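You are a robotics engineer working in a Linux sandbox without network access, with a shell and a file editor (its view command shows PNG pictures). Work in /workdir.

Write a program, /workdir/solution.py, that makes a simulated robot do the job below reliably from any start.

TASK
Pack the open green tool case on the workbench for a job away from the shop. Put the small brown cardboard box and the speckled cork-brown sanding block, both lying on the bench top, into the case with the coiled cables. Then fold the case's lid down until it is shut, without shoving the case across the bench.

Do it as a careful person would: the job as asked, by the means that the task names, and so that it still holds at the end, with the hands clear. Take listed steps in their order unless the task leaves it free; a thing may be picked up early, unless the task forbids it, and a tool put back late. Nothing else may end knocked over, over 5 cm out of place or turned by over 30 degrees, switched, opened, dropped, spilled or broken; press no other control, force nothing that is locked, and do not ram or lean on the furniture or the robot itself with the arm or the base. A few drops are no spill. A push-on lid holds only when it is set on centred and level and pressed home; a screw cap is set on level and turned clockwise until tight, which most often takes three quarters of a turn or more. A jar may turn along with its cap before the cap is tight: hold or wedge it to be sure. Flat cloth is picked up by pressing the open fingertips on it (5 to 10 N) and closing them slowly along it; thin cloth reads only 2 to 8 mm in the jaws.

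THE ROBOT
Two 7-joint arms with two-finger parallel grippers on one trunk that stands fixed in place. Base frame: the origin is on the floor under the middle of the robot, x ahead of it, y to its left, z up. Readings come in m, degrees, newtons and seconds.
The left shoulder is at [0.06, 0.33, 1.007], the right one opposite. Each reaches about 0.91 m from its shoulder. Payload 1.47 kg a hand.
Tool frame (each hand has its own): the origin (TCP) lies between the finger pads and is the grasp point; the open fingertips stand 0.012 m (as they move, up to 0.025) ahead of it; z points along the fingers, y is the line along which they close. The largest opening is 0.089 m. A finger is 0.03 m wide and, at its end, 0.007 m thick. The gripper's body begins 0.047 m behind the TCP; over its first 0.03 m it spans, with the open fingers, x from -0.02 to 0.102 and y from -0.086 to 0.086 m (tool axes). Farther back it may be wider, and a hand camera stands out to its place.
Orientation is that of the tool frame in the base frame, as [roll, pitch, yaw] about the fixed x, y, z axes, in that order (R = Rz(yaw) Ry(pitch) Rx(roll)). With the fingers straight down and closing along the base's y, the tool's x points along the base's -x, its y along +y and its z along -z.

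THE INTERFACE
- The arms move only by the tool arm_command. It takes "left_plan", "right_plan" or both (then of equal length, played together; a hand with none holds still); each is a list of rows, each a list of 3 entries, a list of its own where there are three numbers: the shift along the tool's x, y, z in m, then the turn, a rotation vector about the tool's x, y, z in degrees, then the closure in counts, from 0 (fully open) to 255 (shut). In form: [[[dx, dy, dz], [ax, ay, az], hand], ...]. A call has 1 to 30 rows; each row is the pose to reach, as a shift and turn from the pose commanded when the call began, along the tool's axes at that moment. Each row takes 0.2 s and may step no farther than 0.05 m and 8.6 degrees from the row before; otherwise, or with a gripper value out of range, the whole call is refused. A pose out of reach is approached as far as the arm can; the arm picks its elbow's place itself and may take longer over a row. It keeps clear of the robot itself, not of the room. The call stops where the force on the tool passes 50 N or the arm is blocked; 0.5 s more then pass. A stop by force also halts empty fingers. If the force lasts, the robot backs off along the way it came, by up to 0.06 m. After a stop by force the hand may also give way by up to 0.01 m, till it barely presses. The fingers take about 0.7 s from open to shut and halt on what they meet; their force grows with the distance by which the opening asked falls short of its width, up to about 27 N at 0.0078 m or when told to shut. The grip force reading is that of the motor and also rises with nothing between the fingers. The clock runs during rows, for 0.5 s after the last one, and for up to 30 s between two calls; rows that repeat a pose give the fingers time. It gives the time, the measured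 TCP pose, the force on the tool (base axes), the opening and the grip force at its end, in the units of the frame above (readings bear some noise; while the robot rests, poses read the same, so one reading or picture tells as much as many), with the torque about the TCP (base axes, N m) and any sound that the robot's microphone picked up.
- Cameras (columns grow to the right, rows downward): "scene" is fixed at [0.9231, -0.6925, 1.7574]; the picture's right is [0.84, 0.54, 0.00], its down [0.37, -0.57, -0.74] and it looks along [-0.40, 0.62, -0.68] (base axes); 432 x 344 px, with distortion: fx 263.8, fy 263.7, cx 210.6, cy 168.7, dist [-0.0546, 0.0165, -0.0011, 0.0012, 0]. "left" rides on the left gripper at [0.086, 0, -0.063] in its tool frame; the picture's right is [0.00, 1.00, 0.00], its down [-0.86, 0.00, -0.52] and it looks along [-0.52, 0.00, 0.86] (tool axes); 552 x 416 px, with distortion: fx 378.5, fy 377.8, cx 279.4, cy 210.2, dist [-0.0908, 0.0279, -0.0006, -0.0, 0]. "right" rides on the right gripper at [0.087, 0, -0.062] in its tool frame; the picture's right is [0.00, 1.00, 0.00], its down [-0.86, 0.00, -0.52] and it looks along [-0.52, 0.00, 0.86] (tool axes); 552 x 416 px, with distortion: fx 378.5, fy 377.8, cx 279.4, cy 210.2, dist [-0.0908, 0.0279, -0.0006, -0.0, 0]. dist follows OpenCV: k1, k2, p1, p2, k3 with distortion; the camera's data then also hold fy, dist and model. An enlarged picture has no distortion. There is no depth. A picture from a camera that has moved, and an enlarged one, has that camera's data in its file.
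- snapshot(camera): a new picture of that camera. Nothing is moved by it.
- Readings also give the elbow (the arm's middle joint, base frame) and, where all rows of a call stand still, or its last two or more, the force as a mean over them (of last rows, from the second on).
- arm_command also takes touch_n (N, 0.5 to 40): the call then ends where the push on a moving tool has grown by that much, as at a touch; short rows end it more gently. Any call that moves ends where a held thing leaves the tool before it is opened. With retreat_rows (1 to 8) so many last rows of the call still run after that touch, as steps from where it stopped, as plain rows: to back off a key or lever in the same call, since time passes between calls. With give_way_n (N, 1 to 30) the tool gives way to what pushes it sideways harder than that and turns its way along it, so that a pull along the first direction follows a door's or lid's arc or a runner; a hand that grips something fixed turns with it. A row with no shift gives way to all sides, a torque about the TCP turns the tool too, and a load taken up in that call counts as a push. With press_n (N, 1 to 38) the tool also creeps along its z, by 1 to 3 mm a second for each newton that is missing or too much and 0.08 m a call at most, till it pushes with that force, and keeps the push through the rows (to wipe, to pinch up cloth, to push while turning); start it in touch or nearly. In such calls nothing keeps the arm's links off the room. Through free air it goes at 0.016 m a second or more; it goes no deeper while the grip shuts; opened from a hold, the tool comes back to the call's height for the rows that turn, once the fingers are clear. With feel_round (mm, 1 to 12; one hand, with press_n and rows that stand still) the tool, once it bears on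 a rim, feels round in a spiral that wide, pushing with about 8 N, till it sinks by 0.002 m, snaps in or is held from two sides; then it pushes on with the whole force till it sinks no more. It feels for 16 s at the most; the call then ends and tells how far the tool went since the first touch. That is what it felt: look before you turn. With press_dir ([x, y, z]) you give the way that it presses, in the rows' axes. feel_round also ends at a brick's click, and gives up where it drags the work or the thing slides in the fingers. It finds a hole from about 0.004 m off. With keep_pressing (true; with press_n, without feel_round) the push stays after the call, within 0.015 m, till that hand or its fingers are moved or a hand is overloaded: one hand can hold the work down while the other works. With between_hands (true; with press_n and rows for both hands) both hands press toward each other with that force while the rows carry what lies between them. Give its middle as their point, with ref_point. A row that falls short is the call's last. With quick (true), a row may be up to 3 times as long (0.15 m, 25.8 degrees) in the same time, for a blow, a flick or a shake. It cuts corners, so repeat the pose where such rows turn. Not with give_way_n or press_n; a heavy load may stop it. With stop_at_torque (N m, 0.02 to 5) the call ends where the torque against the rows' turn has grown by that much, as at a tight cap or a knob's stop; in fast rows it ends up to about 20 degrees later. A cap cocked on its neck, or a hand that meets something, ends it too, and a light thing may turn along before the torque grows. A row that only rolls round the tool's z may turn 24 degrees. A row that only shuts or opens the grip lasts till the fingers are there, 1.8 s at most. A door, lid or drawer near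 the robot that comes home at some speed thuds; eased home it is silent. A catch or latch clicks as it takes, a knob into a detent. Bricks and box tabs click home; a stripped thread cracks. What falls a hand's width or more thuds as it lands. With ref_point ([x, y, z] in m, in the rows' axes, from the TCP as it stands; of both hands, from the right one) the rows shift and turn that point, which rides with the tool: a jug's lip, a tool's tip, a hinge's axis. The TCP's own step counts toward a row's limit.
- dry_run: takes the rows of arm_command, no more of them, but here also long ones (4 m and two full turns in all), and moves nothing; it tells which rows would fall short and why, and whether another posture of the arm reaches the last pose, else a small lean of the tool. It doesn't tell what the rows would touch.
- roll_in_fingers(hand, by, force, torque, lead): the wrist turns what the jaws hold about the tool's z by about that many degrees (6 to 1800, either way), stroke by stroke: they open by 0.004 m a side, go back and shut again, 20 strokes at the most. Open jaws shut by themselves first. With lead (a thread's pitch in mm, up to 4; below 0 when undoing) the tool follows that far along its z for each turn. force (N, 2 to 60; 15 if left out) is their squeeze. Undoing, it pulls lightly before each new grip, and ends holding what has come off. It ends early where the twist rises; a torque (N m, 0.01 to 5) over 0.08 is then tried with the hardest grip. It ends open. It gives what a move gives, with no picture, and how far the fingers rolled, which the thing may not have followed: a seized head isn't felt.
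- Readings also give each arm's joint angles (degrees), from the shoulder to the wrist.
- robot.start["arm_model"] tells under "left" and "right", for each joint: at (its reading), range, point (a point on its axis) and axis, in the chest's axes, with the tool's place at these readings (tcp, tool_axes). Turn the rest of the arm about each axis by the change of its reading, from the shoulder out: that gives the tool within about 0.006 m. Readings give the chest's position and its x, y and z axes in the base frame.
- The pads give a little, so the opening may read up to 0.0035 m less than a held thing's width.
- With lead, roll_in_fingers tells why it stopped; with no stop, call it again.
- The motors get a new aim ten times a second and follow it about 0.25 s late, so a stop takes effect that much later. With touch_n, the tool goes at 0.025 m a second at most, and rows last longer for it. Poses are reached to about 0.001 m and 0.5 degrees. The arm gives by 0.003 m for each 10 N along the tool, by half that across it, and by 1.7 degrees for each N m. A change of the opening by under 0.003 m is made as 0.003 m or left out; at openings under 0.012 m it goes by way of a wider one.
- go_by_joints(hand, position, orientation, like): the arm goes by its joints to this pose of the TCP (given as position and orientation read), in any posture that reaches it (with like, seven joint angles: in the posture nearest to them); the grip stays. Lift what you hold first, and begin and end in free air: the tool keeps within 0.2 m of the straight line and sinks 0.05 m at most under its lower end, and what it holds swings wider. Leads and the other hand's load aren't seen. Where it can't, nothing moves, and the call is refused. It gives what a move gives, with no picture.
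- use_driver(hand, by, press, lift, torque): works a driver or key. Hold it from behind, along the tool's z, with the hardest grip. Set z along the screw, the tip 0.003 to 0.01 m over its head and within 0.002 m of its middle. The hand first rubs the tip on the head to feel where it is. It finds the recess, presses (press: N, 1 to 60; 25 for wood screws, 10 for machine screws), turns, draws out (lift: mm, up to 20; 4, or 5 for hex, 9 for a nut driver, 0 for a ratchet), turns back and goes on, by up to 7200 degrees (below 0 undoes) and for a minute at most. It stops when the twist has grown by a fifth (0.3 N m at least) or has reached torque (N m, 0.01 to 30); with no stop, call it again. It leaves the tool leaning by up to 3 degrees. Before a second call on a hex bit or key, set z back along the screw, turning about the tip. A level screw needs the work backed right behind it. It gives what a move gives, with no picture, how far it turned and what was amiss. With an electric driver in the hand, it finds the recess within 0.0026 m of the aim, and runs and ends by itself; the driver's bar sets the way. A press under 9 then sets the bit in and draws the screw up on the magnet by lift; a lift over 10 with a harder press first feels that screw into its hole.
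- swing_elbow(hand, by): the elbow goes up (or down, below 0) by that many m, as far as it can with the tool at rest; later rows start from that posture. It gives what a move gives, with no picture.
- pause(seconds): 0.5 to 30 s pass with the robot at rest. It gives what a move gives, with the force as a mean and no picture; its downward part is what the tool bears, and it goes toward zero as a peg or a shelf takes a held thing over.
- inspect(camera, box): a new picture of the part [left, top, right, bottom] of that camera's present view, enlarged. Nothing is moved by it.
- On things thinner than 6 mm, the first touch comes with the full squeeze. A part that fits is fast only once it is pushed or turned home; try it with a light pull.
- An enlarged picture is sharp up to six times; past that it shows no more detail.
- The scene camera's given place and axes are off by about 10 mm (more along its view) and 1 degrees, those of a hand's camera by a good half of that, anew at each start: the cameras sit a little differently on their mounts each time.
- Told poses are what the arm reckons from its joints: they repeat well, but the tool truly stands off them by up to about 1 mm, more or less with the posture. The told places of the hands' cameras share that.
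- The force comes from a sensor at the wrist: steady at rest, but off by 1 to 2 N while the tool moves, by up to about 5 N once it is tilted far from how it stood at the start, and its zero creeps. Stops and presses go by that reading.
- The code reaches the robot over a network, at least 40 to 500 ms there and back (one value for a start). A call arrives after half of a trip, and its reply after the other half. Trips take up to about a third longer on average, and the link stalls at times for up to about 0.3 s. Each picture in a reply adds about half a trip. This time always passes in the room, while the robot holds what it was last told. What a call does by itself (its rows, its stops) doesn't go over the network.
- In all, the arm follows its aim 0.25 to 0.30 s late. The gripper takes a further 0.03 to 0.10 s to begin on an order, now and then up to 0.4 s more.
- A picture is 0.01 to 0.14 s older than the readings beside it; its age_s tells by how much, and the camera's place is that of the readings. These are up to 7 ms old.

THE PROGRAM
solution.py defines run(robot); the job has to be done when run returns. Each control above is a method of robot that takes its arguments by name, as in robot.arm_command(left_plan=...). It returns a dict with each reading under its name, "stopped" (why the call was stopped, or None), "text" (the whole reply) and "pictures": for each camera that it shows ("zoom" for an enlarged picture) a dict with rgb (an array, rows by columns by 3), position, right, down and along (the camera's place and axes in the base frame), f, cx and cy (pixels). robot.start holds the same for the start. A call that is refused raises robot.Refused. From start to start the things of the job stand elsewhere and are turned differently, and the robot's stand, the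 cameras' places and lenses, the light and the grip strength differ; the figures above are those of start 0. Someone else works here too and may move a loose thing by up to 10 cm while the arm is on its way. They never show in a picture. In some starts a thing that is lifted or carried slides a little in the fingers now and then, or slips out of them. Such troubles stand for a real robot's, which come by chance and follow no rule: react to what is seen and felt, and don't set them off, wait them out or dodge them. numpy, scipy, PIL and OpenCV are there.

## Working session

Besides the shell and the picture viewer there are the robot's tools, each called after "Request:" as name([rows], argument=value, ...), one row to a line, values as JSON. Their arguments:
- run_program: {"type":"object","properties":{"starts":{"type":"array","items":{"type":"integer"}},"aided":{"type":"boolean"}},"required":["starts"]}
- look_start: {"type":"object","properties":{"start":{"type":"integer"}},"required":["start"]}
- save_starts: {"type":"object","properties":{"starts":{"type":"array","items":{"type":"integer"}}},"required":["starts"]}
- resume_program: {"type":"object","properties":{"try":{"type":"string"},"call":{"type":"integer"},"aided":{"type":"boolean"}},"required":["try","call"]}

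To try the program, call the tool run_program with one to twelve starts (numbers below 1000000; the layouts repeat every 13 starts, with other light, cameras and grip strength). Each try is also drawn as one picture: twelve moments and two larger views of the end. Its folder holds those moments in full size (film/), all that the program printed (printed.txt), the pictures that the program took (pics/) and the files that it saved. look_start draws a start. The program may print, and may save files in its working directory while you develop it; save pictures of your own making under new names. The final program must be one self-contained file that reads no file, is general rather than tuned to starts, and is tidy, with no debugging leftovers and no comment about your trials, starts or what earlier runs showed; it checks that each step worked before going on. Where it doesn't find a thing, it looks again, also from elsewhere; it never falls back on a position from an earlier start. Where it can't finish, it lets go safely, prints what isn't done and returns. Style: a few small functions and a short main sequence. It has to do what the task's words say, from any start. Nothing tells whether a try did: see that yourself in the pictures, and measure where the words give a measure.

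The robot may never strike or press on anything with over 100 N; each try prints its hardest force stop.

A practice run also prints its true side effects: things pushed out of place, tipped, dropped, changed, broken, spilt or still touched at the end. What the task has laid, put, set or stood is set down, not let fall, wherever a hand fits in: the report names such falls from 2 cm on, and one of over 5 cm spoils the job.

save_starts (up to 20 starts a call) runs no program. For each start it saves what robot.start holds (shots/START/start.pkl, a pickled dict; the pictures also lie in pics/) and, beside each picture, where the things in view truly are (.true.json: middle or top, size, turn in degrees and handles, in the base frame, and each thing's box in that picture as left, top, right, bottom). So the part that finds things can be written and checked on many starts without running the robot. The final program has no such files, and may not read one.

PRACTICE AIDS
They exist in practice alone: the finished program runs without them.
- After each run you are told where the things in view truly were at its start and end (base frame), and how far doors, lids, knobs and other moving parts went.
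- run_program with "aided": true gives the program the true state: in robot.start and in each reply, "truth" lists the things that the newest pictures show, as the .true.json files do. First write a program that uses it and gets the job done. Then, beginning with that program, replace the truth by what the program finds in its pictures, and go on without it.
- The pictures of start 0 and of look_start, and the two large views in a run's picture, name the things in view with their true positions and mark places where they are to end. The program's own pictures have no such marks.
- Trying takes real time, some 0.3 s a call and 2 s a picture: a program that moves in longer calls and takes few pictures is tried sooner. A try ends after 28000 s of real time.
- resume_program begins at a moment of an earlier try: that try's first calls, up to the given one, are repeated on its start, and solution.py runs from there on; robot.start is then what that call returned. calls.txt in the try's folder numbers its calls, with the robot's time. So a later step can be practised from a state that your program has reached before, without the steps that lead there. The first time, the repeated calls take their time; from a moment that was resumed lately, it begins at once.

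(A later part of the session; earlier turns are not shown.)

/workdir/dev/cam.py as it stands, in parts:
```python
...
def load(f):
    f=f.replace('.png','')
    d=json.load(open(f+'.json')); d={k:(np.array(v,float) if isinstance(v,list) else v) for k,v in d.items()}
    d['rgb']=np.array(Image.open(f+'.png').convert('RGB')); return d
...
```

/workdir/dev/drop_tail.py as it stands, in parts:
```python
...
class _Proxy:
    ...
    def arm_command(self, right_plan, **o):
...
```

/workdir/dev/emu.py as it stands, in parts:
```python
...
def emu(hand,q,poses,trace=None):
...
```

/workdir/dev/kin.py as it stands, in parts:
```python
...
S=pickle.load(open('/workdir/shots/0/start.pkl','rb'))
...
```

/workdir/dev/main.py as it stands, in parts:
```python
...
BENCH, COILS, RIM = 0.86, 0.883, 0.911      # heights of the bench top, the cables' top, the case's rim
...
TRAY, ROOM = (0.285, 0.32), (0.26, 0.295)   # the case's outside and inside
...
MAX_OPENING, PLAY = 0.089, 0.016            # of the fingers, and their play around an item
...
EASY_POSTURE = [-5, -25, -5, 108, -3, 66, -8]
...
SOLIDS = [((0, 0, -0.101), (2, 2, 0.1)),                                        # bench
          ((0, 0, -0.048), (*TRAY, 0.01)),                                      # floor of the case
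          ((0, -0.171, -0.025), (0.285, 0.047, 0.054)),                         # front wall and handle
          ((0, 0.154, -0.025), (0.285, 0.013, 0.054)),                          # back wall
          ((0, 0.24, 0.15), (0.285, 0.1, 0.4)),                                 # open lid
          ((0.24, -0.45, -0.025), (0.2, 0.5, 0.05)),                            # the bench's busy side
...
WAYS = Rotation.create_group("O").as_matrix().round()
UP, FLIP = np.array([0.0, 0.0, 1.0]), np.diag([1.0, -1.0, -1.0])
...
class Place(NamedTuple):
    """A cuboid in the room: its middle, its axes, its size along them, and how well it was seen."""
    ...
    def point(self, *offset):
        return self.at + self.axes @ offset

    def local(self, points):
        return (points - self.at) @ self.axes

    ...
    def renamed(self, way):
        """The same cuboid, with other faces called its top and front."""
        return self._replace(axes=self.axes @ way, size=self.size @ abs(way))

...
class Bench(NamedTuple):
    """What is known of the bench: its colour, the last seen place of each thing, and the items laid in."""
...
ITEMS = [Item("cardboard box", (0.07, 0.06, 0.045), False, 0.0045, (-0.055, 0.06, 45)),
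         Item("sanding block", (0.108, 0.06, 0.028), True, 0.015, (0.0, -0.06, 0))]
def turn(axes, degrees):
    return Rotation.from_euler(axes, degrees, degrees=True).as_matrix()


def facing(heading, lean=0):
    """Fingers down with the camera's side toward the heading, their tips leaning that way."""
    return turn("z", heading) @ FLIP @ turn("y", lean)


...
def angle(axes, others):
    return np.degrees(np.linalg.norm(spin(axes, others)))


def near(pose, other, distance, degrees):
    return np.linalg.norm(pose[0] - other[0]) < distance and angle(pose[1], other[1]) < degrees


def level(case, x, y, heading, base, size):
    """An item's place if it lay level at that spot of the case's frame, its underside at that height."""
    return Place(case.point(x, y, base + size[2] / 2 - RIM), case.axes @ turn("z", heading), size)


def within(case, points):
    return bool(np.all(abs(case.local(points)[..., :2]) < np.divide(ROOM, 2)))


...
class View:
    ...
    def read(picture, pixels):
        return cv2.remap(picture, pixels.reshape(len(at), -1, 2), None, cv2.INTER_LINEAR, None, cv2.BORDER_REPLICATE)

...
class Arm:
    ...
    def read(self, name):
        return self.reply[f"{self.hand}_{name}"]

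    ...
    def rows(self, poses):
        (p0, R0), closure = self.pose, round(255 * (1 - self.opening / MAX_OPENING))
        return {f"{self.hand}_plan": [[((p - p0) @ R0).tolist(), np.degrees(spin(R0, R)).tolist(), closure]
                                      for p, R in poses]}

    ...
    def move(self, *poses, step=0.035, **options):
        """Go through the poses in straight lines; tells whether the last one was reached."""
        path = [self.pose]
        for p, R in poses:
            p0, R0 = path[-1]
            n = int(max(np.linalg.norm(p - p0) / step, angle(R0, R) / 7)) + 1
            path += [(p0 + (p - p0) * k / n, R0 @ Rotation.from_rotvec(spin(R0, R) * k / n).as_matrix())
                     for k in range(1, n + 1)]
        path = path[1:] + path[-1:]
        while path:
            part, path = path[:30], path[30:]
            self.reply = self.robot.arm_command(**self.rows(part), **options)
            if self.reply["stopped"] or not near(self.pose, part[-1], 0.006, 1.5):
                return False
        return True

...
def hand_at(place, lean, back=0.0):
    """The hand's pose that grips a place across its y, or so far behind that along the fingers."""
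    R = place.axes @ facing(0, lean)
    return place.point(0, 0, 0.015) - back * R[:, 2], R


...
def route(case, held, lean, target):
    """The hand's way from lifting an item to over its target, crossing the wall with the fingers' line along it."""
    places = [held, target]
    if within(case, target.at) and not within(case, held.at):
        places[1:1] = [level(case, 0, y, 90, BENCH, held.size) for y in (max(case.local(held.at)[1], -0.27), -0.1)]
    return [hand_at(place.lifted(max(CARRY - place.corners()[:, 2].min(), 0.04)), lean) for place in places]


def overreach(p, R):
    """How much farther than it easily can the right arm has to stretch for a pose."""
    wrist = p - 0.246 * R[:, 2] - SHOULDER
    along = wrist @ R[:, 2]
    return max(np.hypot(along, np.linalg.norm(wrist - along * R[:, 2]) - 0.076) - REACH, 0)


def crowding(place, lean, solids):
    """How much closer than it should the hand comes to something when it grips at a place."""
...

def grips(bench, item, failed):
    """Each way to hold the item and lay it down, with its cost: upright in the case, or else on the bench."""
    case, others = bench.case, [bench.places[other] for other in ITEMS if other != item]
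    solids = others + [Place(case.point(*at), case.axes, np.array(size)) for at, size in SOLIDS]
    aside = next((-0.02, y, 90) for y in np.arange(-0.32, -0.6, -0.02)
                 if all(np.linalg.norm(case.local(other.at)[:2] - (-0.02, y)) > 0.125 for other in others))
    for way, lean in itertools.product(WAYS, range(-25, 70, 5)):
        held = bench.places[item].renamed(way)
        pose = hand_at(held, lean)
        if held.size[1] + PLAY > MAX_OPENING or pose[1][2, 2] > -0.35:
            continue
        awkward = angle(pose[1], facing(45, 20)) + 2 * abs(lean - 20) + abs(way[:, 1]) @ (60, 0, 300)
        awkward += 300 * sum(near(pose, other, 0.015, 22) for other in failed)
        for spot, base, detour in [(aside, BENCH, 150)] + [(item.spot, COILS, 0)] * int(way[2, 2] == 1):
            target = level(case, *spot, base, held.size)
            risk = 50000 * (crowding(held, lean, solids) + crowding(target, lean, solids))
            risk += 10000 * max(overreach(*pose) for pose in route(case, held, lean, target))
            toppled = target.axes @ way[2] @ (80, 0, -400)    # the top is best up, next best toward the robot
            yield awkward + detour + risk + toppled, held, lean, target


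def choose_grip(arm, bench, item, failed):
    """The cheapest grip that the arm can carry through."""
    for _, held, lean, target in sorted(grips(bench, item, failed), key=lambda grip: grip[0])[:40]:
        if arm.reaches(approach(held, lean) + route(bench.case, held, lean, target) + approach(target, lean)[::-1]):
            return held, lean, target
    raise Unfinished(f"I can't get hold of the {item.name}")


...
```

Request:
run_program(starts=[2,9,8], aided=true)

```text
start 2: the program ran to its end; ended at 61 s after 19 calls; force stops 0; side effects: none; picture: runs/018_start2/film.png
truly, at the start (base frame, m): cardboard box middle [0.592, -0.301, 0.882], turned 80.0 degrees; small tool case top [0.69, 0.085, 0.868], turned 0.0 degrees; sanding block middle [0.721, -0.21, 0.875], turned 27.0 degrees; small tool case lid middle [0.69, 0.316, 1.071], turned to 105.0 degrees (shut 0.0, open 105.0)
truly, at the end (base frame, m): cardboard box middle [0.592, -0.301, 0.882], turned 80.0 degrees; small tool case top [0.69, 0.085, 0.868], turned 0.0 degrees; sanding block middle [0.721, -0.21, 0.875], turned 27.0 degrees; small tool case lid middle [0.69, 0.075, 0.942], turned to -0.0 degrees (shut 0.0, open 105.0)
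truly, parts that move: small tool case lid turns from 0 (shut) to 105 (open) degrees: 105 at the start, 0 to 105 on the way, -0 at the end; small tool case left latch slides from 0 (shut) to 23 (open) mm: 23 at the start, 23 to 23 on the way, 23 at the end; small tool case right latch slides from 0 (shut) to 23 (open) mm: 23 at the start, 23 to 23 on the way, 23 at the end

start 9: the program ran to its end; ended at 64 s after 19 calls; force stops 0; side effects: none; picture: runs/018_start9/film.png
truly, at the start (base frame, m): cardboard box middle [0.672, -0.335, 0.882], turned 137.0 degrees; small tool case top [0.59, 0.135, 0.868], turned 0.0 degrees; sanding block middle [0.487, -0.169, 0.875], turned -89.0 degrees; small tool case lid middle [0.59, 0.366, 1.071], turned to 105.0 degrees (shut 0.0, open 105.0)
truly, at the end (base frame, m): cardboard box middle [0.672, -0.335, 0.882], turned 137.0 degrees; small tool case top [0.59, 0.135, 0.868], turned 0.0 degrees; sanding block middle [0.487, -0.169, 0.875], turned -89.0 degrees; small tool case lid middle [0.59, 0.125, 0.942], turned to -0.0 degrees (shut 0.0, open 105.0); orange-banded battery pack middle [0.732, -0.55, 0.885], turned -90.0 degrees
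truly, parts that move: small tool case lid turns from 0 (shut) to 105 (open) degrees: 105 at the start, -0 to 105 on the way, -0 at the end; small tool case left latch slides from 0 (shut) to 23 (open) mm: 23 at the start, 23 to 23 on the way, 23 at the end; small tool case right latch slides from 0 (shut) to 23 (open) mm: 23 at the start, 23 to 23 on the way, 23 at the end

start 8: the program ran to its end; ended at 61 s after 19 calls; force stops 0; side effects: none; picture: runs/018_start8/film.png
truly, at the start (base frame, m): cardboard box middle [0.683, -0.293, 0.882], turned 90.0 degrees; small tool case top [0.64, 0.035, 0.868], turned 0.0 degrees; sanding block middle [0.747, -0.433, 0.875], turned -149.0 degrees; small tool case lid middle [0.64, 0.266, 1.071], turned to 105.0 degrees (shut 0.0, open 105.0)
truly, at the end (base frame, m): cardboard box middle [0.683, -0.293, 0.882], turned 90.0 degrees; small tool case top [0.64, 0.035, 0.868], turned 0.0 degrees; sanding block middle [0.747, -0.433, 0.875], turned -149.0 degrees; small tool case lid middle [0.64, 0.025, 0.942], turned to -0.0 degrees (shut 0.0, open 105.0); small tool case left latch middle [0.549, -0.146, 0.905], slid to 0.023 (shut 0.0, open 0.023)
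truly, parts that move: small tool case lid turns from 0 (shut) to 105 (open) degrees: 105 at the start, -0 to 105 on the way, -0 at the end; small tool case left latch slides from 0 (shut) to 23 (open) mm: 23 at the start, 23 to 23 on the way, 23 at the end; small tool case right latch slides from 0 (shut) to 23 (open) mm: 23 at the start, 23 to 23 on the way, 23 at the end
```

```bash
cd /workdir && cut -c1-230 runs/018_start*/log.txt | sed 's/stopped in row.*changed by as[a-z ]*/TOUCH/; s/, /,/g'
```

```text
4.8 left [0.39,0.61,1.25] dz 0.0000 err 0.0006 ang 0.1 True None [0,4,-44,64,3,112,-92] elb [0.12,0.37,1.3] [0.3,0.5,-0.4] 0.0888 0.1 
10.8 right [0.48,-0.42,1.22] dz 0.0001 err 0.0006 ang 0.3 True None [-10,-24,-3,107,4,72,-14] elb [-0.01,-0.32,1.3] [0.2,0.2,0.1] 0.0888 0.1 
15.2 left [0.562,0.435,1.202] dz 0.0003 err 0.0011 ang 0.3 True None [-26,35,-17,84,106,140,-105] elb [0.24,0.44,1.22] [0.4,0.2,0.1] 0.06 0.1 
18.7 left [0.562,0.376,1.23] dz -0.0001 err 0.0003 ang 0.4 True None [-20,26,-15,93,105,134,-107] elb [0.22,0.41,1.25] [0.4,-0.3,-0.3] 0.06 0.1 
20.1 left [0.563,0.376,1.23] dz -0.0001 err 0.0002 ang 0.0 True None [-21,27,-15,93,105,134,-107] elb [0.22,0.41,1.25] [-0.3,0.1,-0.5] 0.03 26.8 
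28.2 left [0.562,-0.087,0.994] dz -0.0016 err 0.0016 ang 0.2 True None [37,28,-2,77,15,65,-60] elb [0.21,0.22,1.24] [-2.6,-1.0,-0.8] 0.03 27.5 
31.6 left [0.562,-0.095,0.954] dz 0.0068 err 0.0069 ang 1.2 False TOUCH[39,33,-3,73,11,67,-56] elb [0.22,0.2,1.22] [-0.6,-0.1,-2.5] 0.03 27.9 
32.8 left [0.563,-0.094,0.961] dz 0.0001 err 0.0001 ang 0.1 True None [39,33,-3,73,11,67,-56] elb [0.22,0.2,1.22] [-0.1,0.4,-0.3] 0.0456 0.0 
34.8 left [0.563,-0.085,1.05] dz -0.0001 err 0.0004 ang 0.1 True None [38,33,-3,59,10,81,-55] elb [0.22,0.21,1.22] [-0.1,0.0,-0.3] 0.0456 0.0 
40.0 left [0.39,0.61,1.25] dz -0.0014 err 0.0017 ang 0.4 True None [2,4,-46,64,3,112,-93] elb [0.12,0.37,1.3] [0.0,0.2,0.0] 0.0888 0.1 
    fold_lid [] True
45.5 left [0.562,-0.083,1.023] dz 0.0005 err 0.0036 ang 0.2 True None [38,32,-3,65,10,76,-56] elb [0.22,0.21,1.23] [0.1,0.2,0.1] 0.06 0.1 
48.9 left [0.562,-0.094,0.959] dz -0.0004 err 0.0008 ang 0.1 True None [39,33,-2,74,10,66,-56] elb [0.22,0.2,1.22] [0.1,0.2,0.1] 0.06 0.1 
50.3 left [0.562,-0.093,0.959] dz 0.0005 err 0.0008 ang 0.4 True None [39,33,-3,73,10,67,-56] elb [0.22,0.2,1.22] [0.9,1.6,1.3] 0.03 26.9 
51.1 left [0.563,-0.093,0.959] dz 0.0000 err 0.0000 ang 0.0 True None [39,33,-3,73,10,67,-56] elb [0.22,0.2,1.22] [1.6,1.7,1.7] 0.03 27.6 
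52.3 left [0.562,-0.095,0.954] dz 0.0048 err 0.0051 ang 0.4 False TOUCH[39,33,-3,73,10,67,-56] elb [0.22,0.2,1.22] [0.3,0.4,0.0] 0.03 27.3 
53.5 left [0.563,-0.093,0.959] dz -0.0001 err 0.0001 ang 0.2 True None [39,33,-3,73,10,67,-56] elb [0.22,0.2,1.22] [0.2,0.6,-0.3] 0.0456 0.0 
55.5 left [0.563,-0.085,1.048] dz -0.0003 err 0.0008 ang 0.0 True None [38,33,-2,59,9,81,-54] elb [0.22,0.2,1.22] [0.1,0.0,-0.1] 0.0456 0.0 
60.8 left [0.39,0.61,1.25] dz 0.0003 err 0.0006 ang 0.2 True None [2,4,-47,64,3,112,-92] elb [0.12,0.36,1.3] [0.3,0.2,0.1] 0.0888 0.1 
    fold_lid [] True
4.7 left [0.39,0.61,1.25] dz 0.0003 err 0.0010 ang 0.1 True None [-4,4,-39,64,2,112,-92] elb [0.12,0.37,1.3] [0.6,-0.3,-0.1] 0.0888 0.1 
10.7 right [0.48,-0.42,1.22] dz 0.0002 err 0.0012 ang 0.2 True None [-1,-24,-9,107,0,72,-11] elb [-0.01,-0.34,1.3] [0.0,0.2,0.1] 0.0888 0.1 
15.1 left [0.512,0.385,1.202] dz 0.0002 err 0.0006 ang 0.1 True None [-19,23,-21,103,98,140,-114] elb [0.2,0.4,1.26] [1.1,0.0,0.1] 0.0601 0.0 
18.5 left [0.512,0.326,1.23] dz -0.0004 err 0.0005 ang 0.4 True None [-14,14,-18,110,100,132,-114] elb [0.17,0.38,1.28] [1.2,0.1,0.0] 0.0601 0.1 
19.9 left [0.513,0.326,1.229] dz 0.0000 err 0.0000 ang 0.1 True None [-14,14,-18,110,100,132,-113] elb [0.17,0.38,1.28] [1.9,0.5,-0.1] 0.03 27.5 
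27.9 left [0.513,-0.137,0.994] dz 0.0004 err 0.0020 ang 0.2 True None [35,26,8,80,8,62,-50] elb [0.2,0.22,1.24] [-0.9,2.2,-1.9] 0.03 27.6 
31.5 left [0.513,-0.145,0.954] dz 0.0052 err 0.0053 ang 0.9 False TOUCH[38,32,7,75,3,64,-46] elb [0.21,0.2,1.23] [0.4,1.1,0.2] 0.03 27.2 
32.7 left [0.513,-0.145,0.96] dz 0.0000 err 0.0000 ang 0.0 True None [38,32,7,75,3,64,-46] elb [0.21,0.2,1.23] [0.2,-0.2,0.0] 0.0456 0.2 
34.7 left [0.513,-0.136,1.049] dz 0.0004 err 0.0011 ang 0.1 True None [38,31,7,63,3,78,-45] elb [0.21,0.2,1.23] [0.3,0.0,0.2] 0.0456 0.0 
40.1 left [0.39,0.61,1.25] dz -0.0018 err 0.0029 ang 0.2 True None [-5,4,-38,64,2,111,-92] elb [0.12,0.37,1.3] [0.3,-0.6,0.1] 0.0884 0.0 
    fold_lid [] True
45.6 left [0.512,-0.133,1.023] dz 0.0024 err 0.0025 ang 0.2 True None [37,30,9,69,2,74,-45] elb [0.21,0.21,1.23] [0.2,-0.3,0.1] 0.0596 0.1 
49.1 left [0.512,-0.144,0.959] dz -0.0004 err 0.0005 ang 0.4 True None [38,32,7,76,4,64,-46] elb [0.21,0.2,1.23] [0.3,-0.2,0.2] 0.0596 0.0 
50.5 left [0.513,-0.144,0.959] dz 0.0003 err 0.0004 ang 0.1 True None [38,32,7,76,4,64,-46] elb [0.21,0.2,1.23] [0.0,-0.4,-0.1] 0.03 28.0 
51.3 left [0.513,-0.144,0.959] dz 0.0000 err 0.0000 ang 0.0 True None [38,32,7,76,4,64,-46] elb [0.21,0.2,1.23] [0.9,-0.7,-0.1] 0.03 27.9 
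52.4 left [0.513,-0.145,0.954] dz 0.0046 err 0.0047 ang 0.8 False TOUCH[39,32,7,76,3,64,-46] elb [0.21,0.2,1.23] [-0.5,0.2,0.9] 0.03 28.3 
53.6 left [0.513,-0.144,0.959] dz 0.0000 err 0.0000 ang 0.0 True None [39,32,7,76,3,64,-46] elb [0.21,0.2,1.23] [0.1,-0.3,-0.2] 0.0456 0.1 
55.6 left [0.513,-0.135,1.048] dz -0.0004 err 0.0010 ang 0.0 True None [38,31,7,63,3,78,-45] elb [0.21,0.2,1.23] [0.3,-0.3,0.2] 0.0456 0.1 
61.0 left [0.39,0.61,1.25] dz -0.0021 err 0.0021 ang 0.3 True None [-4,3,-38,65,2,111,-92] elb [0.12,0.37,1.3] [0.4,-0.3,0.0] 0.0888 0.0 
    fold_lid [] True
4.7 left [0.39,0.61,1.25] dz -0.0003 err 0.0007 ang 0.2 True None [8,5,-53,64,4,112,-93] elb [0.12,0.36,1.3] [-0.1,-0.1,0.0] 0.0889 0.1 
10.9 right [0.48,-0.42,1.22] dz -0.0002 err 0.0007 ang 0.1 True None [-7,-24,-5,107,3,72,-13] elb [-0.01,-0.33,1.3] [-0.1,0.1,0.2] 0.0889 0.0 
15.6 left [0.462,0.485,1.202] dz 0.0008 err 0.0009 ang 0.0 True None [-27,30,-28,95,99,154,-110] elb [0.21,0.44,1.24] [-0.6,0.2,-0.2] 0.0598 0.2 
19.2 left [0.462,0.426,1.23] dz -0.0002 err 0.0006 ang 0.0 True None [-21,19,-27,105,97,147,-111] elb [0.18,0.4,1.27] [-0.6,0.4,-0.1] 0.0598 0.0 
20.8 left [0.462,0.426,1.23] dz -0.0001 err 0.0002 ang 0.0 True None [-21,19,-27,105,97,147,-111] elb [0.18,0.4,1.27] [-0.7,1.1,-0.1] 0.0301 27.6 
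29.4 left [0.462,-0.037,0.994] dz -0.0008 err 0.0008 ang 0.2 True None [14,6,24,108,11,55,-57] elb [0.13,0.29,1.29] [0.4,-0.7,-1.3] 0.0301 27.4 
33.0 left [0.462,-0.045,0.954] dz 0.0075 err 0.0077 ang 1.5 False TOUCH[16,11,24,107,4,55,-51] elb [0.15,0.28,1.28] [-0.1,-1.6,-2.3] 0.0301 27.3 
34.8 left [0.462,-0.043,0.962] dz 0.0001 err 0.0001 ang 0.4 True None [17,11,24,107,3,55,-51] elb [0.15,0.28,1.29] [0.1,0.0,0.1] 0.0455 0.0 
37.0 left [0.462,-0.034,1.051] dz -0.0011 err 0.0018 ang 1.1 True None [16,8,24,96,3,70,-50] elb [0.14,0.28,1.29] [-0.2,-0.1,-0.1] 0.0455 0.0 
42.1 left [0.39,0.61,1.25] dz -0.0016 err 0.0018 ang 0.2 True None [-17,3,-25,65,1,111,-91] elb [0.12,0.37,1.3] [0.1,-0.2,0.1] 0.0889 0.1 
    fold_lid [] True
47.1 left [0.462,-0.033,1.023] dz 0.0001 err 0.0025 ang 0.5 True None [19,8,21,100,5,65,-51] elb [0.14,0.28,1.29] [0.1,0.0,-0.1] 0.0595 0.0 
50.7 left [0.462,-0.044,0.959] dz -0.0001 err 0.0004 ang 0.3 True None [20,11,21,107,4,55,-51] elb [0.15,0.28,1.28] [0.0,-0.1,0.1] 0.0598 0.0 
52.4 left [0.462,-0.044,0.959] dz 0.0003 err 0.0003 ang 0.2 True None [20,11,21,107,4,55,-51] elb [0.15,0.28,1.28] [-0.6,-0.1,0.9] 0.0301 27.4 
53.4 left [0.462,-0.044,0.959] dz 0.0000 err 0.0000 ang 0.0 True None [20,11,21,107,4,55,-51] elb [0.15,0.28,1.28] [0.4,-0.3,0.3] 0.0301 27.7 
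54.7 left [0.462,-0.045,0.954] dz 0.0049 err 0.0050 ang 0.8 False TOUCH[20,11,21,107,4,55,-51] elb [0.15,0.27,1.28] [-0.5,-0.7,0.1] 0.0301 27.5 
56.1 left [0.462,-0.044,0.959] dz 0.0001 err 0.0004 ang 0.5 True None [20,11,21,106,3,56,-50] elb [0.15,0.28,1.28] [-0.1,-0.1,0.1] 0.0455 0.1 
58.3 left [0.463,-0.036,1.049] dz 0.0004 err 0.0010 ang 0.3 True None [19,7,21,96,4,70,-51] elb [0.14,0.28,1.29] [-0.1,0.0,-0.1] 0.0455 0.0 
63.4 left [0.39,0.61,1.25] dz -0.0015 err 0.0015 ang 0.3 True None [-14,3,-27,65,1,111,-91] elb [0.11,0.37,1.3] [-0.2,-0.1,-0.1] 0.0886 0.0 
    fold_lid [] True
```

```bash
cd /workdir && python - <<'E'
s=open('dev/main.py').read()
def rep(old,new):
    global s
    assert s.count(old)==1,(s.count(old),old)
    s=s.replace(old,new)
rep("angle(R0, R) / 7)) + 1","angle(R0, R) / 6)) + 1")
rep('''        path = path[1:] + path[-1:]
        while path:
            part, path = path[:30], path[30:]
            self.reply = self.robot.arm_command(**self.rows(part), **options)
            if self.reply["stopped"] or not near(self.pose, part[-1], 0.006, 1.5):
''','''        for first in range(1, len(path), 29):
            part = path[first:first + 29]
            self.reply = self.robot.arm_command(**self.rows(part + part[-1:]), **options)
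            if self.reply["stopped"] or not near(self.pose, part[-1], 0.01, 2.5):
''')
open('dev/main.py','w').write(s)
E
cat > dev/plan_test.py <<'E'
import sys,os,glob,json,time; sys.path.insert(0,'/workdir/dev')
from emu import emu,S,np
from main import *
lo,hi=np.array(S['arm_model']['right']['range']).T
class Fake:
    def __init__(s): s.q=np.array(EASY_POSTURE,float); s.n=0
    def look(s,case,point):
        R=Rotation.from_rotvec(np.cross(UP,(0,-0.42,0))).as_matrix()@facing(20,31)
        s.q=emu('right',EASY_POSTURE,[(point-facing(20,31)@(-0.054,0,0.169),facing(20,31)),(point-R@(-0.054,0,0.169),R)])
    def reaches(s,poses):
        tr=[]; emu('right',s.q,poses,tr); tr=np.array(tr); s.n+=1
        s.m=int(min((tr[:,:7]-lo)[:,[0,1,2,4,5,6]].min(),(hi-tr[:,:7]).min())); return tr[:,7].max()<4
def solve(name,bench,item):
    out=[]; arm=Fake()
    for k in range(7):
        place=bench.places[item]; arm.look(bench.case,place.at); arm.n=0
        try: held,lean,target=choose_grip(arm,bench,item,[])
        except Unfinished: out.append('STUCK'); break
        c=bench.case; solids=[bench.places[o] for o in ITEMS if o!=item]+[Place(c.point(*a),c.axes,np.array(s)) for a,s in SOLIDS]
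        R=hand_at(held,lean)[1]; way=(place.axes.T@held.axes).round()
        cr=1000*max(crowding(held,lean,solids),crowding(target,lean,solids))
        out.append('[w%d h%.0f l%d a%.0f %s m%d%s%s]'%(held.size[1]*1000,np.degrees(np.arctan2(R[0,1],-R[1,1])),lean,np.degrees(np.arccos(-R[2,2])),'case' if within(c,target.at) else 'B%.2f'%c.local(target.at)[1],arm.m,' n%d'%arm.n if arm.n>1 else '',' CR%.1f'%cr if cr>0 else ''))
        bench.places[item]=target.renamed(way.T)
        if within(c,target.at): break
    else: out.append('LOOP')
    print(name,*out,flush=True)
def layout(s):
    d=json.load(open(sorted(glob.glob(f'/workdir/shots/{s}/pics/*scene*.true.json'))[0])); d={t['name']:t for t in (d if isinstance(d,list) else d.get('things',d))}
    case=Place(np.r_[d['small tool case']['top'][:2],RIM],np.eye(3),np.r_[TRAY,0])
    return Bench(None,{'case':case,**{i:Place(np.array(d[i.name]['centre']),turn('z',d[i.name]['yaw']),np.array(i.size)) for i in ITEMS}},set())
if 'n' in sys.argv[1]:
    for s in range(13):
        b=layout(s); solve('%d box'%s,b,ITEMS[0]); solve('%d blk'%s,b,ITEMS[1])
if 't' in sys.argv[1]:
    rng=np.random.default_rng(1)
    for s in (0,2,8,9):
        for nm,way in (('side',turn('x',90)),('end',turn('y',90)),('under',FLIP)):
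            for h in ((0,90,180,270) if nm!='under' else (10,100)):
                b=layout(s); size=np.array(ITEMS[0].size); ax=turn('z',h+rng.uniform(-20,20))@way
                inside=rng.random()<0.35
                at=b.case.point(rng.uniform(-.02,.02),-0.085 if inside else -0.25,0); at[2]=(COILS if inside else BENCH)+(abs(ax[2])@size)/2
                if not inside and np.linalg.norm((at-b.places[ITEMS[1]].at)[:2])<0.11: b.places[ITEMS[1]]=b.places[ITEMS[1]]._replace(at=b.places[ITEMS[1]].at+[0,-0.1,0])
                b.places[ITEMS[0]]=Place(at,ax,size); solve('%d %s %d %s'%(s,nm,h,'in' if inside else ''),b,ITEMS[0])
E
time python dev/plan_test.py nt
```

```text
0 box [w60 h9 l20 a20 case m78]
0 blk [w60 h5 l20 a20 case m48]
1 box [w60 h97 l20 a20 case m42]
1 blk [w60 h59 l20 a20 case m73]
2 box [w60 h80 l25 a25 case m55]
2 blk [w60 h27 l20 a20 case m72]
3 box [w60 h10 l25 a25 case m48 CR0.4]
3 blk [w60 h91 l20 a20 case m62]
4 box [w60 h29 l20 a20 case m44]
4 blk [w60 h33 l20 a20 case m72]
5 box [w70 h37 l20 a20 case m64]
5 blk [w60 h59 l20 a20 case m62]
6 box [w70 h32 l20 a20 case m53]
6 blk [w60 h96 l20 a20 case m58]
7 box [w60 h-29 l20 a20 case m75]
7 blk [w60 h103 l20 a20 case m33]
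8 box [w60 h90 l20 a20 case m70]
8 blk [w60 h31 l10 a10 case m73 CR8.8]
9 box [w70 h47 l20 a20 case m74]
9 blk [w60 h91 l20 a20 case m27]
10 box [w60 h2 l20 a20 case m55]
10 blk [w60 h120 l20 a20 case m40]
11 box [w60 h117 l20 a20 case m48]
11 blk [w60 h18 l20 a20 case m68]
12 box [w60 h7 l20 a20 case m67]
12 blk [w60 h121 l20 a20 case m26]
0 side 0  [w70 h90 l-25 a65 B-0.50 m41 CR2.0] [w60 h-0 l20 a20 case m58]
0 side 90 in [w70 h18 l20 a20 B-0.50 m63] [w70 h-90 l-25 a65 B-0.50 m36 CR2.0] [w60 h-0 l20 a20 case m58]
0 side 180  [w70 h103 l20 a20 B-0.50 m56] [w70 h-90 l-25 a65 B-0.50 m36 CR2.0] [w60 h-0 l20 a20 case m58]
0 side 270  [w45 h71 l20 a20 B-0.50 m57] [w70 h180 l65 a25 case m0 n2]
0 end 0  [w60 h-7 l20 a20 B-0.50 m55] [w60 h90 l65 a25 case m10 CR4.5]
0 end 90 in [w60 h88 l20 a20 B-0.50 m63] [w60 h90 l65 a25 case m10 CR4.5]
0 end 180 in [w60 h-12 l-25 a65 B-0.50 m48 CR2.0] [w60 h90 l20 a20 case m53]
0 end 270  [w60 h81 l-25 a65 B-0.50 m45 CR2.0] [w60 h90 l20 a20 case m53]
0 under 10  [w60 h28 l20 a20 B-0.50 m58] [w60 h90 l-25 a65 B-0.50 m37 CR2.5] [w60 h-90 l55 a35 case m48]
0 under 100 in [w60 h91 l-25 a65 B-0.50 m57 CR4.5] [w60 h-90 l55 a35 case m48]
2 side 0 in [w70 h91 l-25 a65 B-0.42 m64 CR3.0] [w60 h-0 l25 a25 case m61]
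2 side 90  [w70 h11 l40 a40 B-0.52 m59 CR1.5] [w70 h-90 l-25 a65 B-0.52 m52 CR2.0] [w60 h-0 l25 a25 case m64]
2 side 180  [w70 h72 l20 a20 B-0.52 m62] [w70 h-90 l-25 a65 B-0.52 m52 CR2.0] [w60 h-0 l25 a25 case m64]
2 side 270  [w45 h72 l20 a20 B-0.52 m63] [w70 h180 l60 a30 case m0]
2 end 0 in [w60 h4 l20 a20 B-0.42 m77] [w60 h90 l65 a25 case m18 CR4.5]
2 end 90  [w60 h90 l20 a20 B-0.52 m62] [w60 h90 l65 a25 case m20 CR4.5]
2 end 180  [w60 h-14 l20 a20 B-0.52 m66] [w60 h-90 l55 a35 case m42]
2 end 270 in [w60 h101 l-25 a65 B-0.42 m52 CR5.9] [w60 h90 l25 a25 case m61]
2 under 10 in [w60 h-2 l20 a20 B-0.42 m75] [w60 h90 l-25 a65 B-0.42 m45 CR2.5] [w60 h-90 l55 a35 case m63]
2 under 100  [w60 h114 l10 a10 B-0.52 m67] [w70 h-0 l-25 a65 B-0.52 m14 CR2.5] [w70 h-90 l60 a30 case m39]
8 side 0 in [w70 h81 l-25 a65 B-0.32 m48 CR3.2] [w60 h-0 l20 a20 case m56]
8 side 90  [w70 h9 l40 a40 B-0.32 m41 CR1.9] [w70 h-90 l-25 a65 B-0.32 m27 CR0.9] [w60 h-0 l20 a20 case m56]
8 side 180  [w70 h79 l20 a20 B-0.32 m62] [w70 h-90 l-25 a65 B-0.32 m27 CR0.9] [w60 h-0 l20 a20 case m56]
8 side 270 in [w70 h19 l20 a20 B-0.32 m61] [w70 h-90 l60 a30 case m24]
8 end 0  [w60 h16 l20 a20 B-0.32 m60] [w60 h90 l50 a40 case m59 CR5.8]
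8 end 90  [w60 h71 l20 a20 B-0.32 m64] [w60 h90 l50 a40 case m59 CR5.8]
8 end 180  [w60 h13 l20 a20 B-0.32 m60] [w60 h-90 l55 a35 case m43]
8 end 270  [w60 h-100 l65 a25 case m0 n3]
8 under 10 in [w70 h113 l60 a30 B-0.32 m50] [w70 h-90 l-25 a65 B-0.32 m27 CR0.9] [w60 h-0 l20 a20 case m56]
8 under 100  [w60 h87 l-25 a65 B-0.32 m40 CR2.5] [w60 h-90 l55 a35 case m43]
9 side 0 in [w70 h98 l-25 a65 B-0.40 m50 CR3.0] [w60 h-0 l20 a20 case m45]
9 side 90 in [w70 h-20 l20 a20 B-0.40 m56] [w70 h90 l20 a20 B-0.40 m48] [w70 h90 l20 a20 B-0.40 m48] [w70 h90 l20 a20 B-0.40 m48] [w70 h90 l20 a20 B-0.40 m48] [w70 h90 l20 a20 B-0.40 m48] [w70 h90 l20 a20 B-0.40 m48] LOOP
9 side 180  [w70 h74 l20 a20 B-0.40 m47] [w70 h90 l20 a20 B-0.40 m48] [w70 h90 l20 a20 B-0.40 m48] [w70 h90 l20 a20 B-0.40 m48] [w70 h90 l20 a20 B-0.40 m48] [w70 h90 l20 a20 B-0.40 m48] [w70 h90 l20 a20 B-0.40 m48] LOOP
9 side 270  [w70 h9 l40 a40 B-0.40 m41 CR1.8] [w70 h-90 l60 a30 case m14]
9 end 0  [w60 h15 l20 a20 B-0.40 m50] [w60 h90 l65 a25 case m0 CR4.5]
9 end 90  [w60 h84 l20 a20 B-0.50 m46] [w60 h90 l65 a25 case m0 CR4.5]
9 end 180 in [w60 h20 l-25 a65 B-0.40 m37 CR3.6] [w60 h90 l20 a20 case m48]
9 end 270 in [w60 h73 l20 a20 B-0.40 m59] [w60 h-90 l55 a35 case m48]
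9 under 10 in [w60 h18 l20 a20 B-0.40 m56] [w60 h90 l-25 a65 B-0.40 m30 CR2.5] [w60 h-90 l55 a35 case m48]
9 under 100  [w60 h97 l20 a20 B-0.40 m47] [w60 h90 l-25 a65 B-0.40 m30 CR2.5] [w60 h-90 l55 a35 case m48]
real	0m27.359s
user	0m26.932s
sys	0m0.101s
```

```bash
cd /workdir && python - <<'E'
s=open('dev/main.py').read()
def between(a,b,new):
    global s
    i=s.index(a); j=s.index(b,i); s=s[:i]+new+s[j:]
between('def grips(bench','def choose_grip','''def spots(bench, item):
    """Where the item may be laid, as x, y, heading and height: in the case, or on a free patch of the bench."""
    others = [bench.case.local(bench.places[other].at)[:2] for other in ITEMS if other != item]
    free = next((-0.02, y) for y in np.arange(-0.35, -0.7, -0.02)
                if all(np.linalg.norm(other - (-0.02, y)) > 0.15 for other in others))
    return [(*item.spot, COILS), (*free, 0, BENCH), (*free, 90, BENCH)]


def grips(bench, item, failed):
    """Each way to hold the item and lay it down, with its cost. Only an upright item goes into the case."""
    case = bench.case
    solids = [Place(case.point(*at), case.axes, np.array(size)) for at, size in SOLIDS]
    solids += [bench.places[other] for other in ITEMS if other != item]
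    for way, lean in itertools.product(WAYS, range(-25, 70, 5)):
        held = bench.places[item].renamed(way)
        pose = hand_at(held, lean)
        if held.size[1] + PLAY > MAX_OPENING or pose[1][2, 2] > -0.35:
            continue
        twist = angle(pose[1], facing(45, 20))
        cost = twist + 10 * max(twist - 95, 0) + 2 * abs(lean - 20) + abs(way[:, 1]) @ (60, 0, 300)
        cost += 50000 * crowding(held, lean, solids) + 300 * sum(near(pose, other, 0.015, 22) for other in failed)
        for spot in spots(bench, item)[0 if way[2, 2] == 1 else 1:]:
            target = level(case, *spot, held.size)
            risk = 50000 * crowding(target, lean, solids)
            risk += 10000 * max(overreach(*pose) for pose in route(case, held, lean, target))
            top = target.axes @ way[2]      # best up, and next best toward the robot, to be righted from there
            yield cost + risk + top @ (150, 0, -500) - 150 * within(case, target.at), held, lean, target


''')
open('dev/main.py','w').write(s)
E
time python dev/plan_test.py nt
```

```text
0 box [w60 h9 l20 a20 case m78]
0 blk [w60 h5 l20 a20 case m48]
1 box [w60 h97 l20 a20 case m42]
1 blk [w60 h59 l20 a20 case m73]
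2 box [w60 h80 l25 a25 case m55]
2 blk [w60 h27 l20 a20 case m72]
3 box [w60 h10 l25 a25 case m48 CR0.4]
3 blk [w60 h91 l20 a20 case m62]
4 box [w60 h29 l20 a20 case m44]
4 blk [w60 h33 l20 a20 case m72]
5 box [w70 h37 l20 a20 case m64]
5 blk [w60 h59 l20 a20 case m62]
6 box [w70 h32 l20 a20 case m53]
6 blk [w60 h96 l20 a20 case m58]
7 box [w60 h-29 l20 a20 case m75]
7 blk [w60 h103 l20 a20 case m33]
8 box [w60 h90 l20 a20 case m70]
8 blk [w60 h31 l10 a10 case m73 CR8.8]
9 box [w70 h47 l20 a20 case m74]
9 blk [w60 h91 l20 a20 case m27]
10 box [w60 h2 l20 a20 case m55]
10 blk [w60 h120 l20 a20 case m40]
11 box [w60 h117 l20 a20 case m48]
11 blk [w60 h18 l20 a20 case m68]
12 box [w60 h7 l20 a20 case m67]
12 blk [w60 h121 l20 a20 case m26]
0 side 0  [w70 h90 l-25 a65 B-0.53 m41] [w60 h-0 l20 a20 case m60]
0 side 90 in [w70 h18 l20 a20 B-0.53 m63] [w70 h90 l60 a30 case m25 n2 CR7.0]
0 side 180  [w70 h103 l20 a20 B-0.53 m54] [w70 h90 l60 a30 case m25 n2 CR7.0]
0 side 270  [w45 h71 l20 a20 B-0.53 m55] [w70 h-0 l-25 a65 B-0.53 m14] [w60 h-0 l20 a20 case m60]
0 end 0  [w60 h-7 l20 a20 B-0.53 m55] [w60 h90 l65 a25 case m10 CR4.5]
0 end 90 in [w60 h88 l20 a20 B-0.53 m60] [w60 h90 l65 a25 case m10 CR4.5]
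0 end 180 in [w60 h-12 l-25 a65 B-0.53 m48] [w60 h90 l20 a20 case m50]
0 end 270  [w60 h81 l-25 a65 B-0.53 m45] [w60 h90 l20 a20 case m50]
0 under 10  [w60 h28 l20 a20 B-0.53 m58] [w60 h0 l-25 a65 B-0.53 m14 CR2.5] [w60 h90 l-25 a65 B-0.53 m39] [w60 h90 l20 a20 case m50]
0 under 100 in [w60 h91 l-25 a65 B-0.53 m57 CR4.5] [w60 h90 l-25 a65 B-0.53 m39] [w60 h90 l20 a20 case m50]
2 side 0 in [w70 h91 l-25 a65 B-0.45 m64 CR3.0] [w60 h-0 l25 a25 case m62]
2 side 90  [w70 h11 l35 a35 B-0.55 m60 CR2.4] [w70 h90 l55 a35 case m63 CR8.1]
2 side 180  [w70 h72 l20 a20 B-0.55 m60] [w70 h90 l55 a35 case m63 CR8.1]
2 side 270  [w45 h72 l20 a20 B-0.55 m61] [w70 h-0 l-25 a65 B-0.55 m20 CR2.0] [w60 h-0 l25 a25 case m66]
2 end 0 in [w60 h4 l20 a20 B-0.45 m77] [w60 h90 l65 a25 case m18 CR4.5]
2 end 90  [w60 h90 l20 a20 B-0.55 m60] [w60 h90 l65 a25 case m20 CR4.5]
2 end 180  [w60 h-14 l20 a20 B-0.55 m69] [w60 h0 l-25 a65 B-0.55 m20 CR2.0] [w60 h90 l25 a25 case m52]
2 end 270 in [w60 h101 l65 a65 B-0.45 m0] [w60 h0 l-25 a65 B-0.45 m2 CR2.0] [w60 h90 l25 a25 case m59]
2 under 10 in [w70 h88 l-25 a65 B-0.45 m62 CR6.4] [w70 h90 l-25 a65 B-0.45 m46 CR2.0] [w60 h-0 l25 a25 case m62]
2 under 100  [w60 h114 l10 a10 B-0.55 m68] [w60 h0 l-25 a65 B-0.55 m19 CR2.5] [w60 h90 l20 a20 B-0.55 m54] [w60 h0 l-25 a65 B-0.55 m20 CR2.0] [w60 h90 l25 a25 case m52]
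8 side 0 in [w70 h81 l-25 a65 B-0.35 m48 CR3.2] [w60 h-0 l20 a20 case m56]
8 side 90  [w70 h9 l40 a40 B-0.35 m41 CR1.9] [w70 h90 l60 a30 case m23]
8 side 180  [w70 h79 l20 a20 B-0.35 m62] [w70 h90 l60 a30 case m23]
8 side 270 in [w70 h19 l20 a20 B-0.35 m57] [w70 h0 l20 a20 B-0.35 m57 n3] [w70 h0 l20 a20 B-0.35 m57 n3] [w70 h0 l20 a20 B-0.35 m57 n3] [w70 h0 l20 a20 B-0.35 m57 n3] [w70 h0 l20 a20 B-0.35 m57 n3] [w70 h0 l20 a20 B-0.35 m57 n3] LOOP
8 end 0  [w60 h16 l20 a20 B-0.35 m60] [w60 h90 l55 a35 case m42]
8 end 90  [w60 h71 l20 a20 B-0.35 m64] [w60 h90 l55 a35 case m42]
8 end 180  [w60 h13 l20 a20 B-0.35 m57] [w60 h0 l20 a20 B-0.35 m57 n3] [w60 h0 l20 a20 B-0.35 m57 n3] [w60 h0 l20 a20 B-0.35 m57 n3] [w60 h0 l20 a20 B-0.35 m57 n3] [w60 h0 l20 a20 B-0.35 m57 n3] [w60 h0 l20 a20 B-0.35 m57 n3] LOOP
8 end 270  [w60 h80 l-25 a65 B-0.35 m40] [w60 h90 l20 a20 case m62]
8 under 10 in [w70 h113 l60 a30 B-0.35 m49] [w70 h90 l60 a30 case m23]
8 under 100  [w60 h87 l-25 a65 B-0.35 m40 CR2.5] [w60 h90 l-25 a65 B-0.35 m38] [w60 h90 l20 a20 case m62]
9 side 0 in [w70 h98 l-25 a65 B-0.43 m50 CR3.0] [w60 h90 l20 a20 case m50]
9 side 90 in [w70 h-20 l20 a20 B-0.43 m56] [w70 h90 l65 a25 case m0 CR9.5]
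9 side 180  [w70 h74 l20 a20 B-0.43 m47] [w70 h90 l65 a25 case m0 CR9.5]
9 side 270  [w70 h9 l40 a40 B-0.43 m26 CR1.8] [w70 h0 l-25 a65 B-0.43 m14 n2 CR2.0] [w60 h-0 l20 a20 case m46]
9 end 0  [w60 h15 l20 a20 B-0.43 m50] [w60 h90 l65 a25 case m0 CR4.5]
9 end 90  [w60 h84 l20 a20 B-0.53 m46] [w60 h90 l65 a25 case m0 CR4.5]
9 end 180 in [w60 h20 l-25 a65 B-0.43 m23 CR3.6] [w60 h0 l20 a20 case m46]
9 end 270 in [w60 h73 l20 a20 B-0.43 m47] [w60 h0 l20 a20 B-0.43 m47 n3] [w60 h0 l20 a20 B-0.43 m47 n3] [w60 h0 l20 a20 B-0.43 m47 n3] [w60 h0 l20 a20 B-0.43 m47 n3] [w60 h0 l20 a20 B-0.43 m47 n3] [w60 h0 l20 a20 B-0.43 m47 n3] LOOP
9 under 10 in [w60 h18 l20 a20 B-0.43 m46] [w70 h90 l-25 a65 B-0.43 m30 CR2.5] [w70 h0 l-25 a65 B-0.43 m14 n2 CR2.0] [w60 h-0 l20 a20 case m46]
9 under 100  [w60 h97 l-25 a65 B-0.43 m38 CR9.5] [w60 h0 l20 a20 B-0.43 m47 n3] [w60 h0 l20 a20 B-0.43 m47 n3] [w60 h0 l20 a20 B-0.43 m47 n3] [w60 h0 l20 a20 B-0.43 m47 n3] [w60 h0 l20 a20 B-0.43 m47 n3] [w60 h0 l20 a20 B-0.43 m47 n3] LOOP
real	0m36.798s
user	0m35.979s
sys	0m0.071s
```

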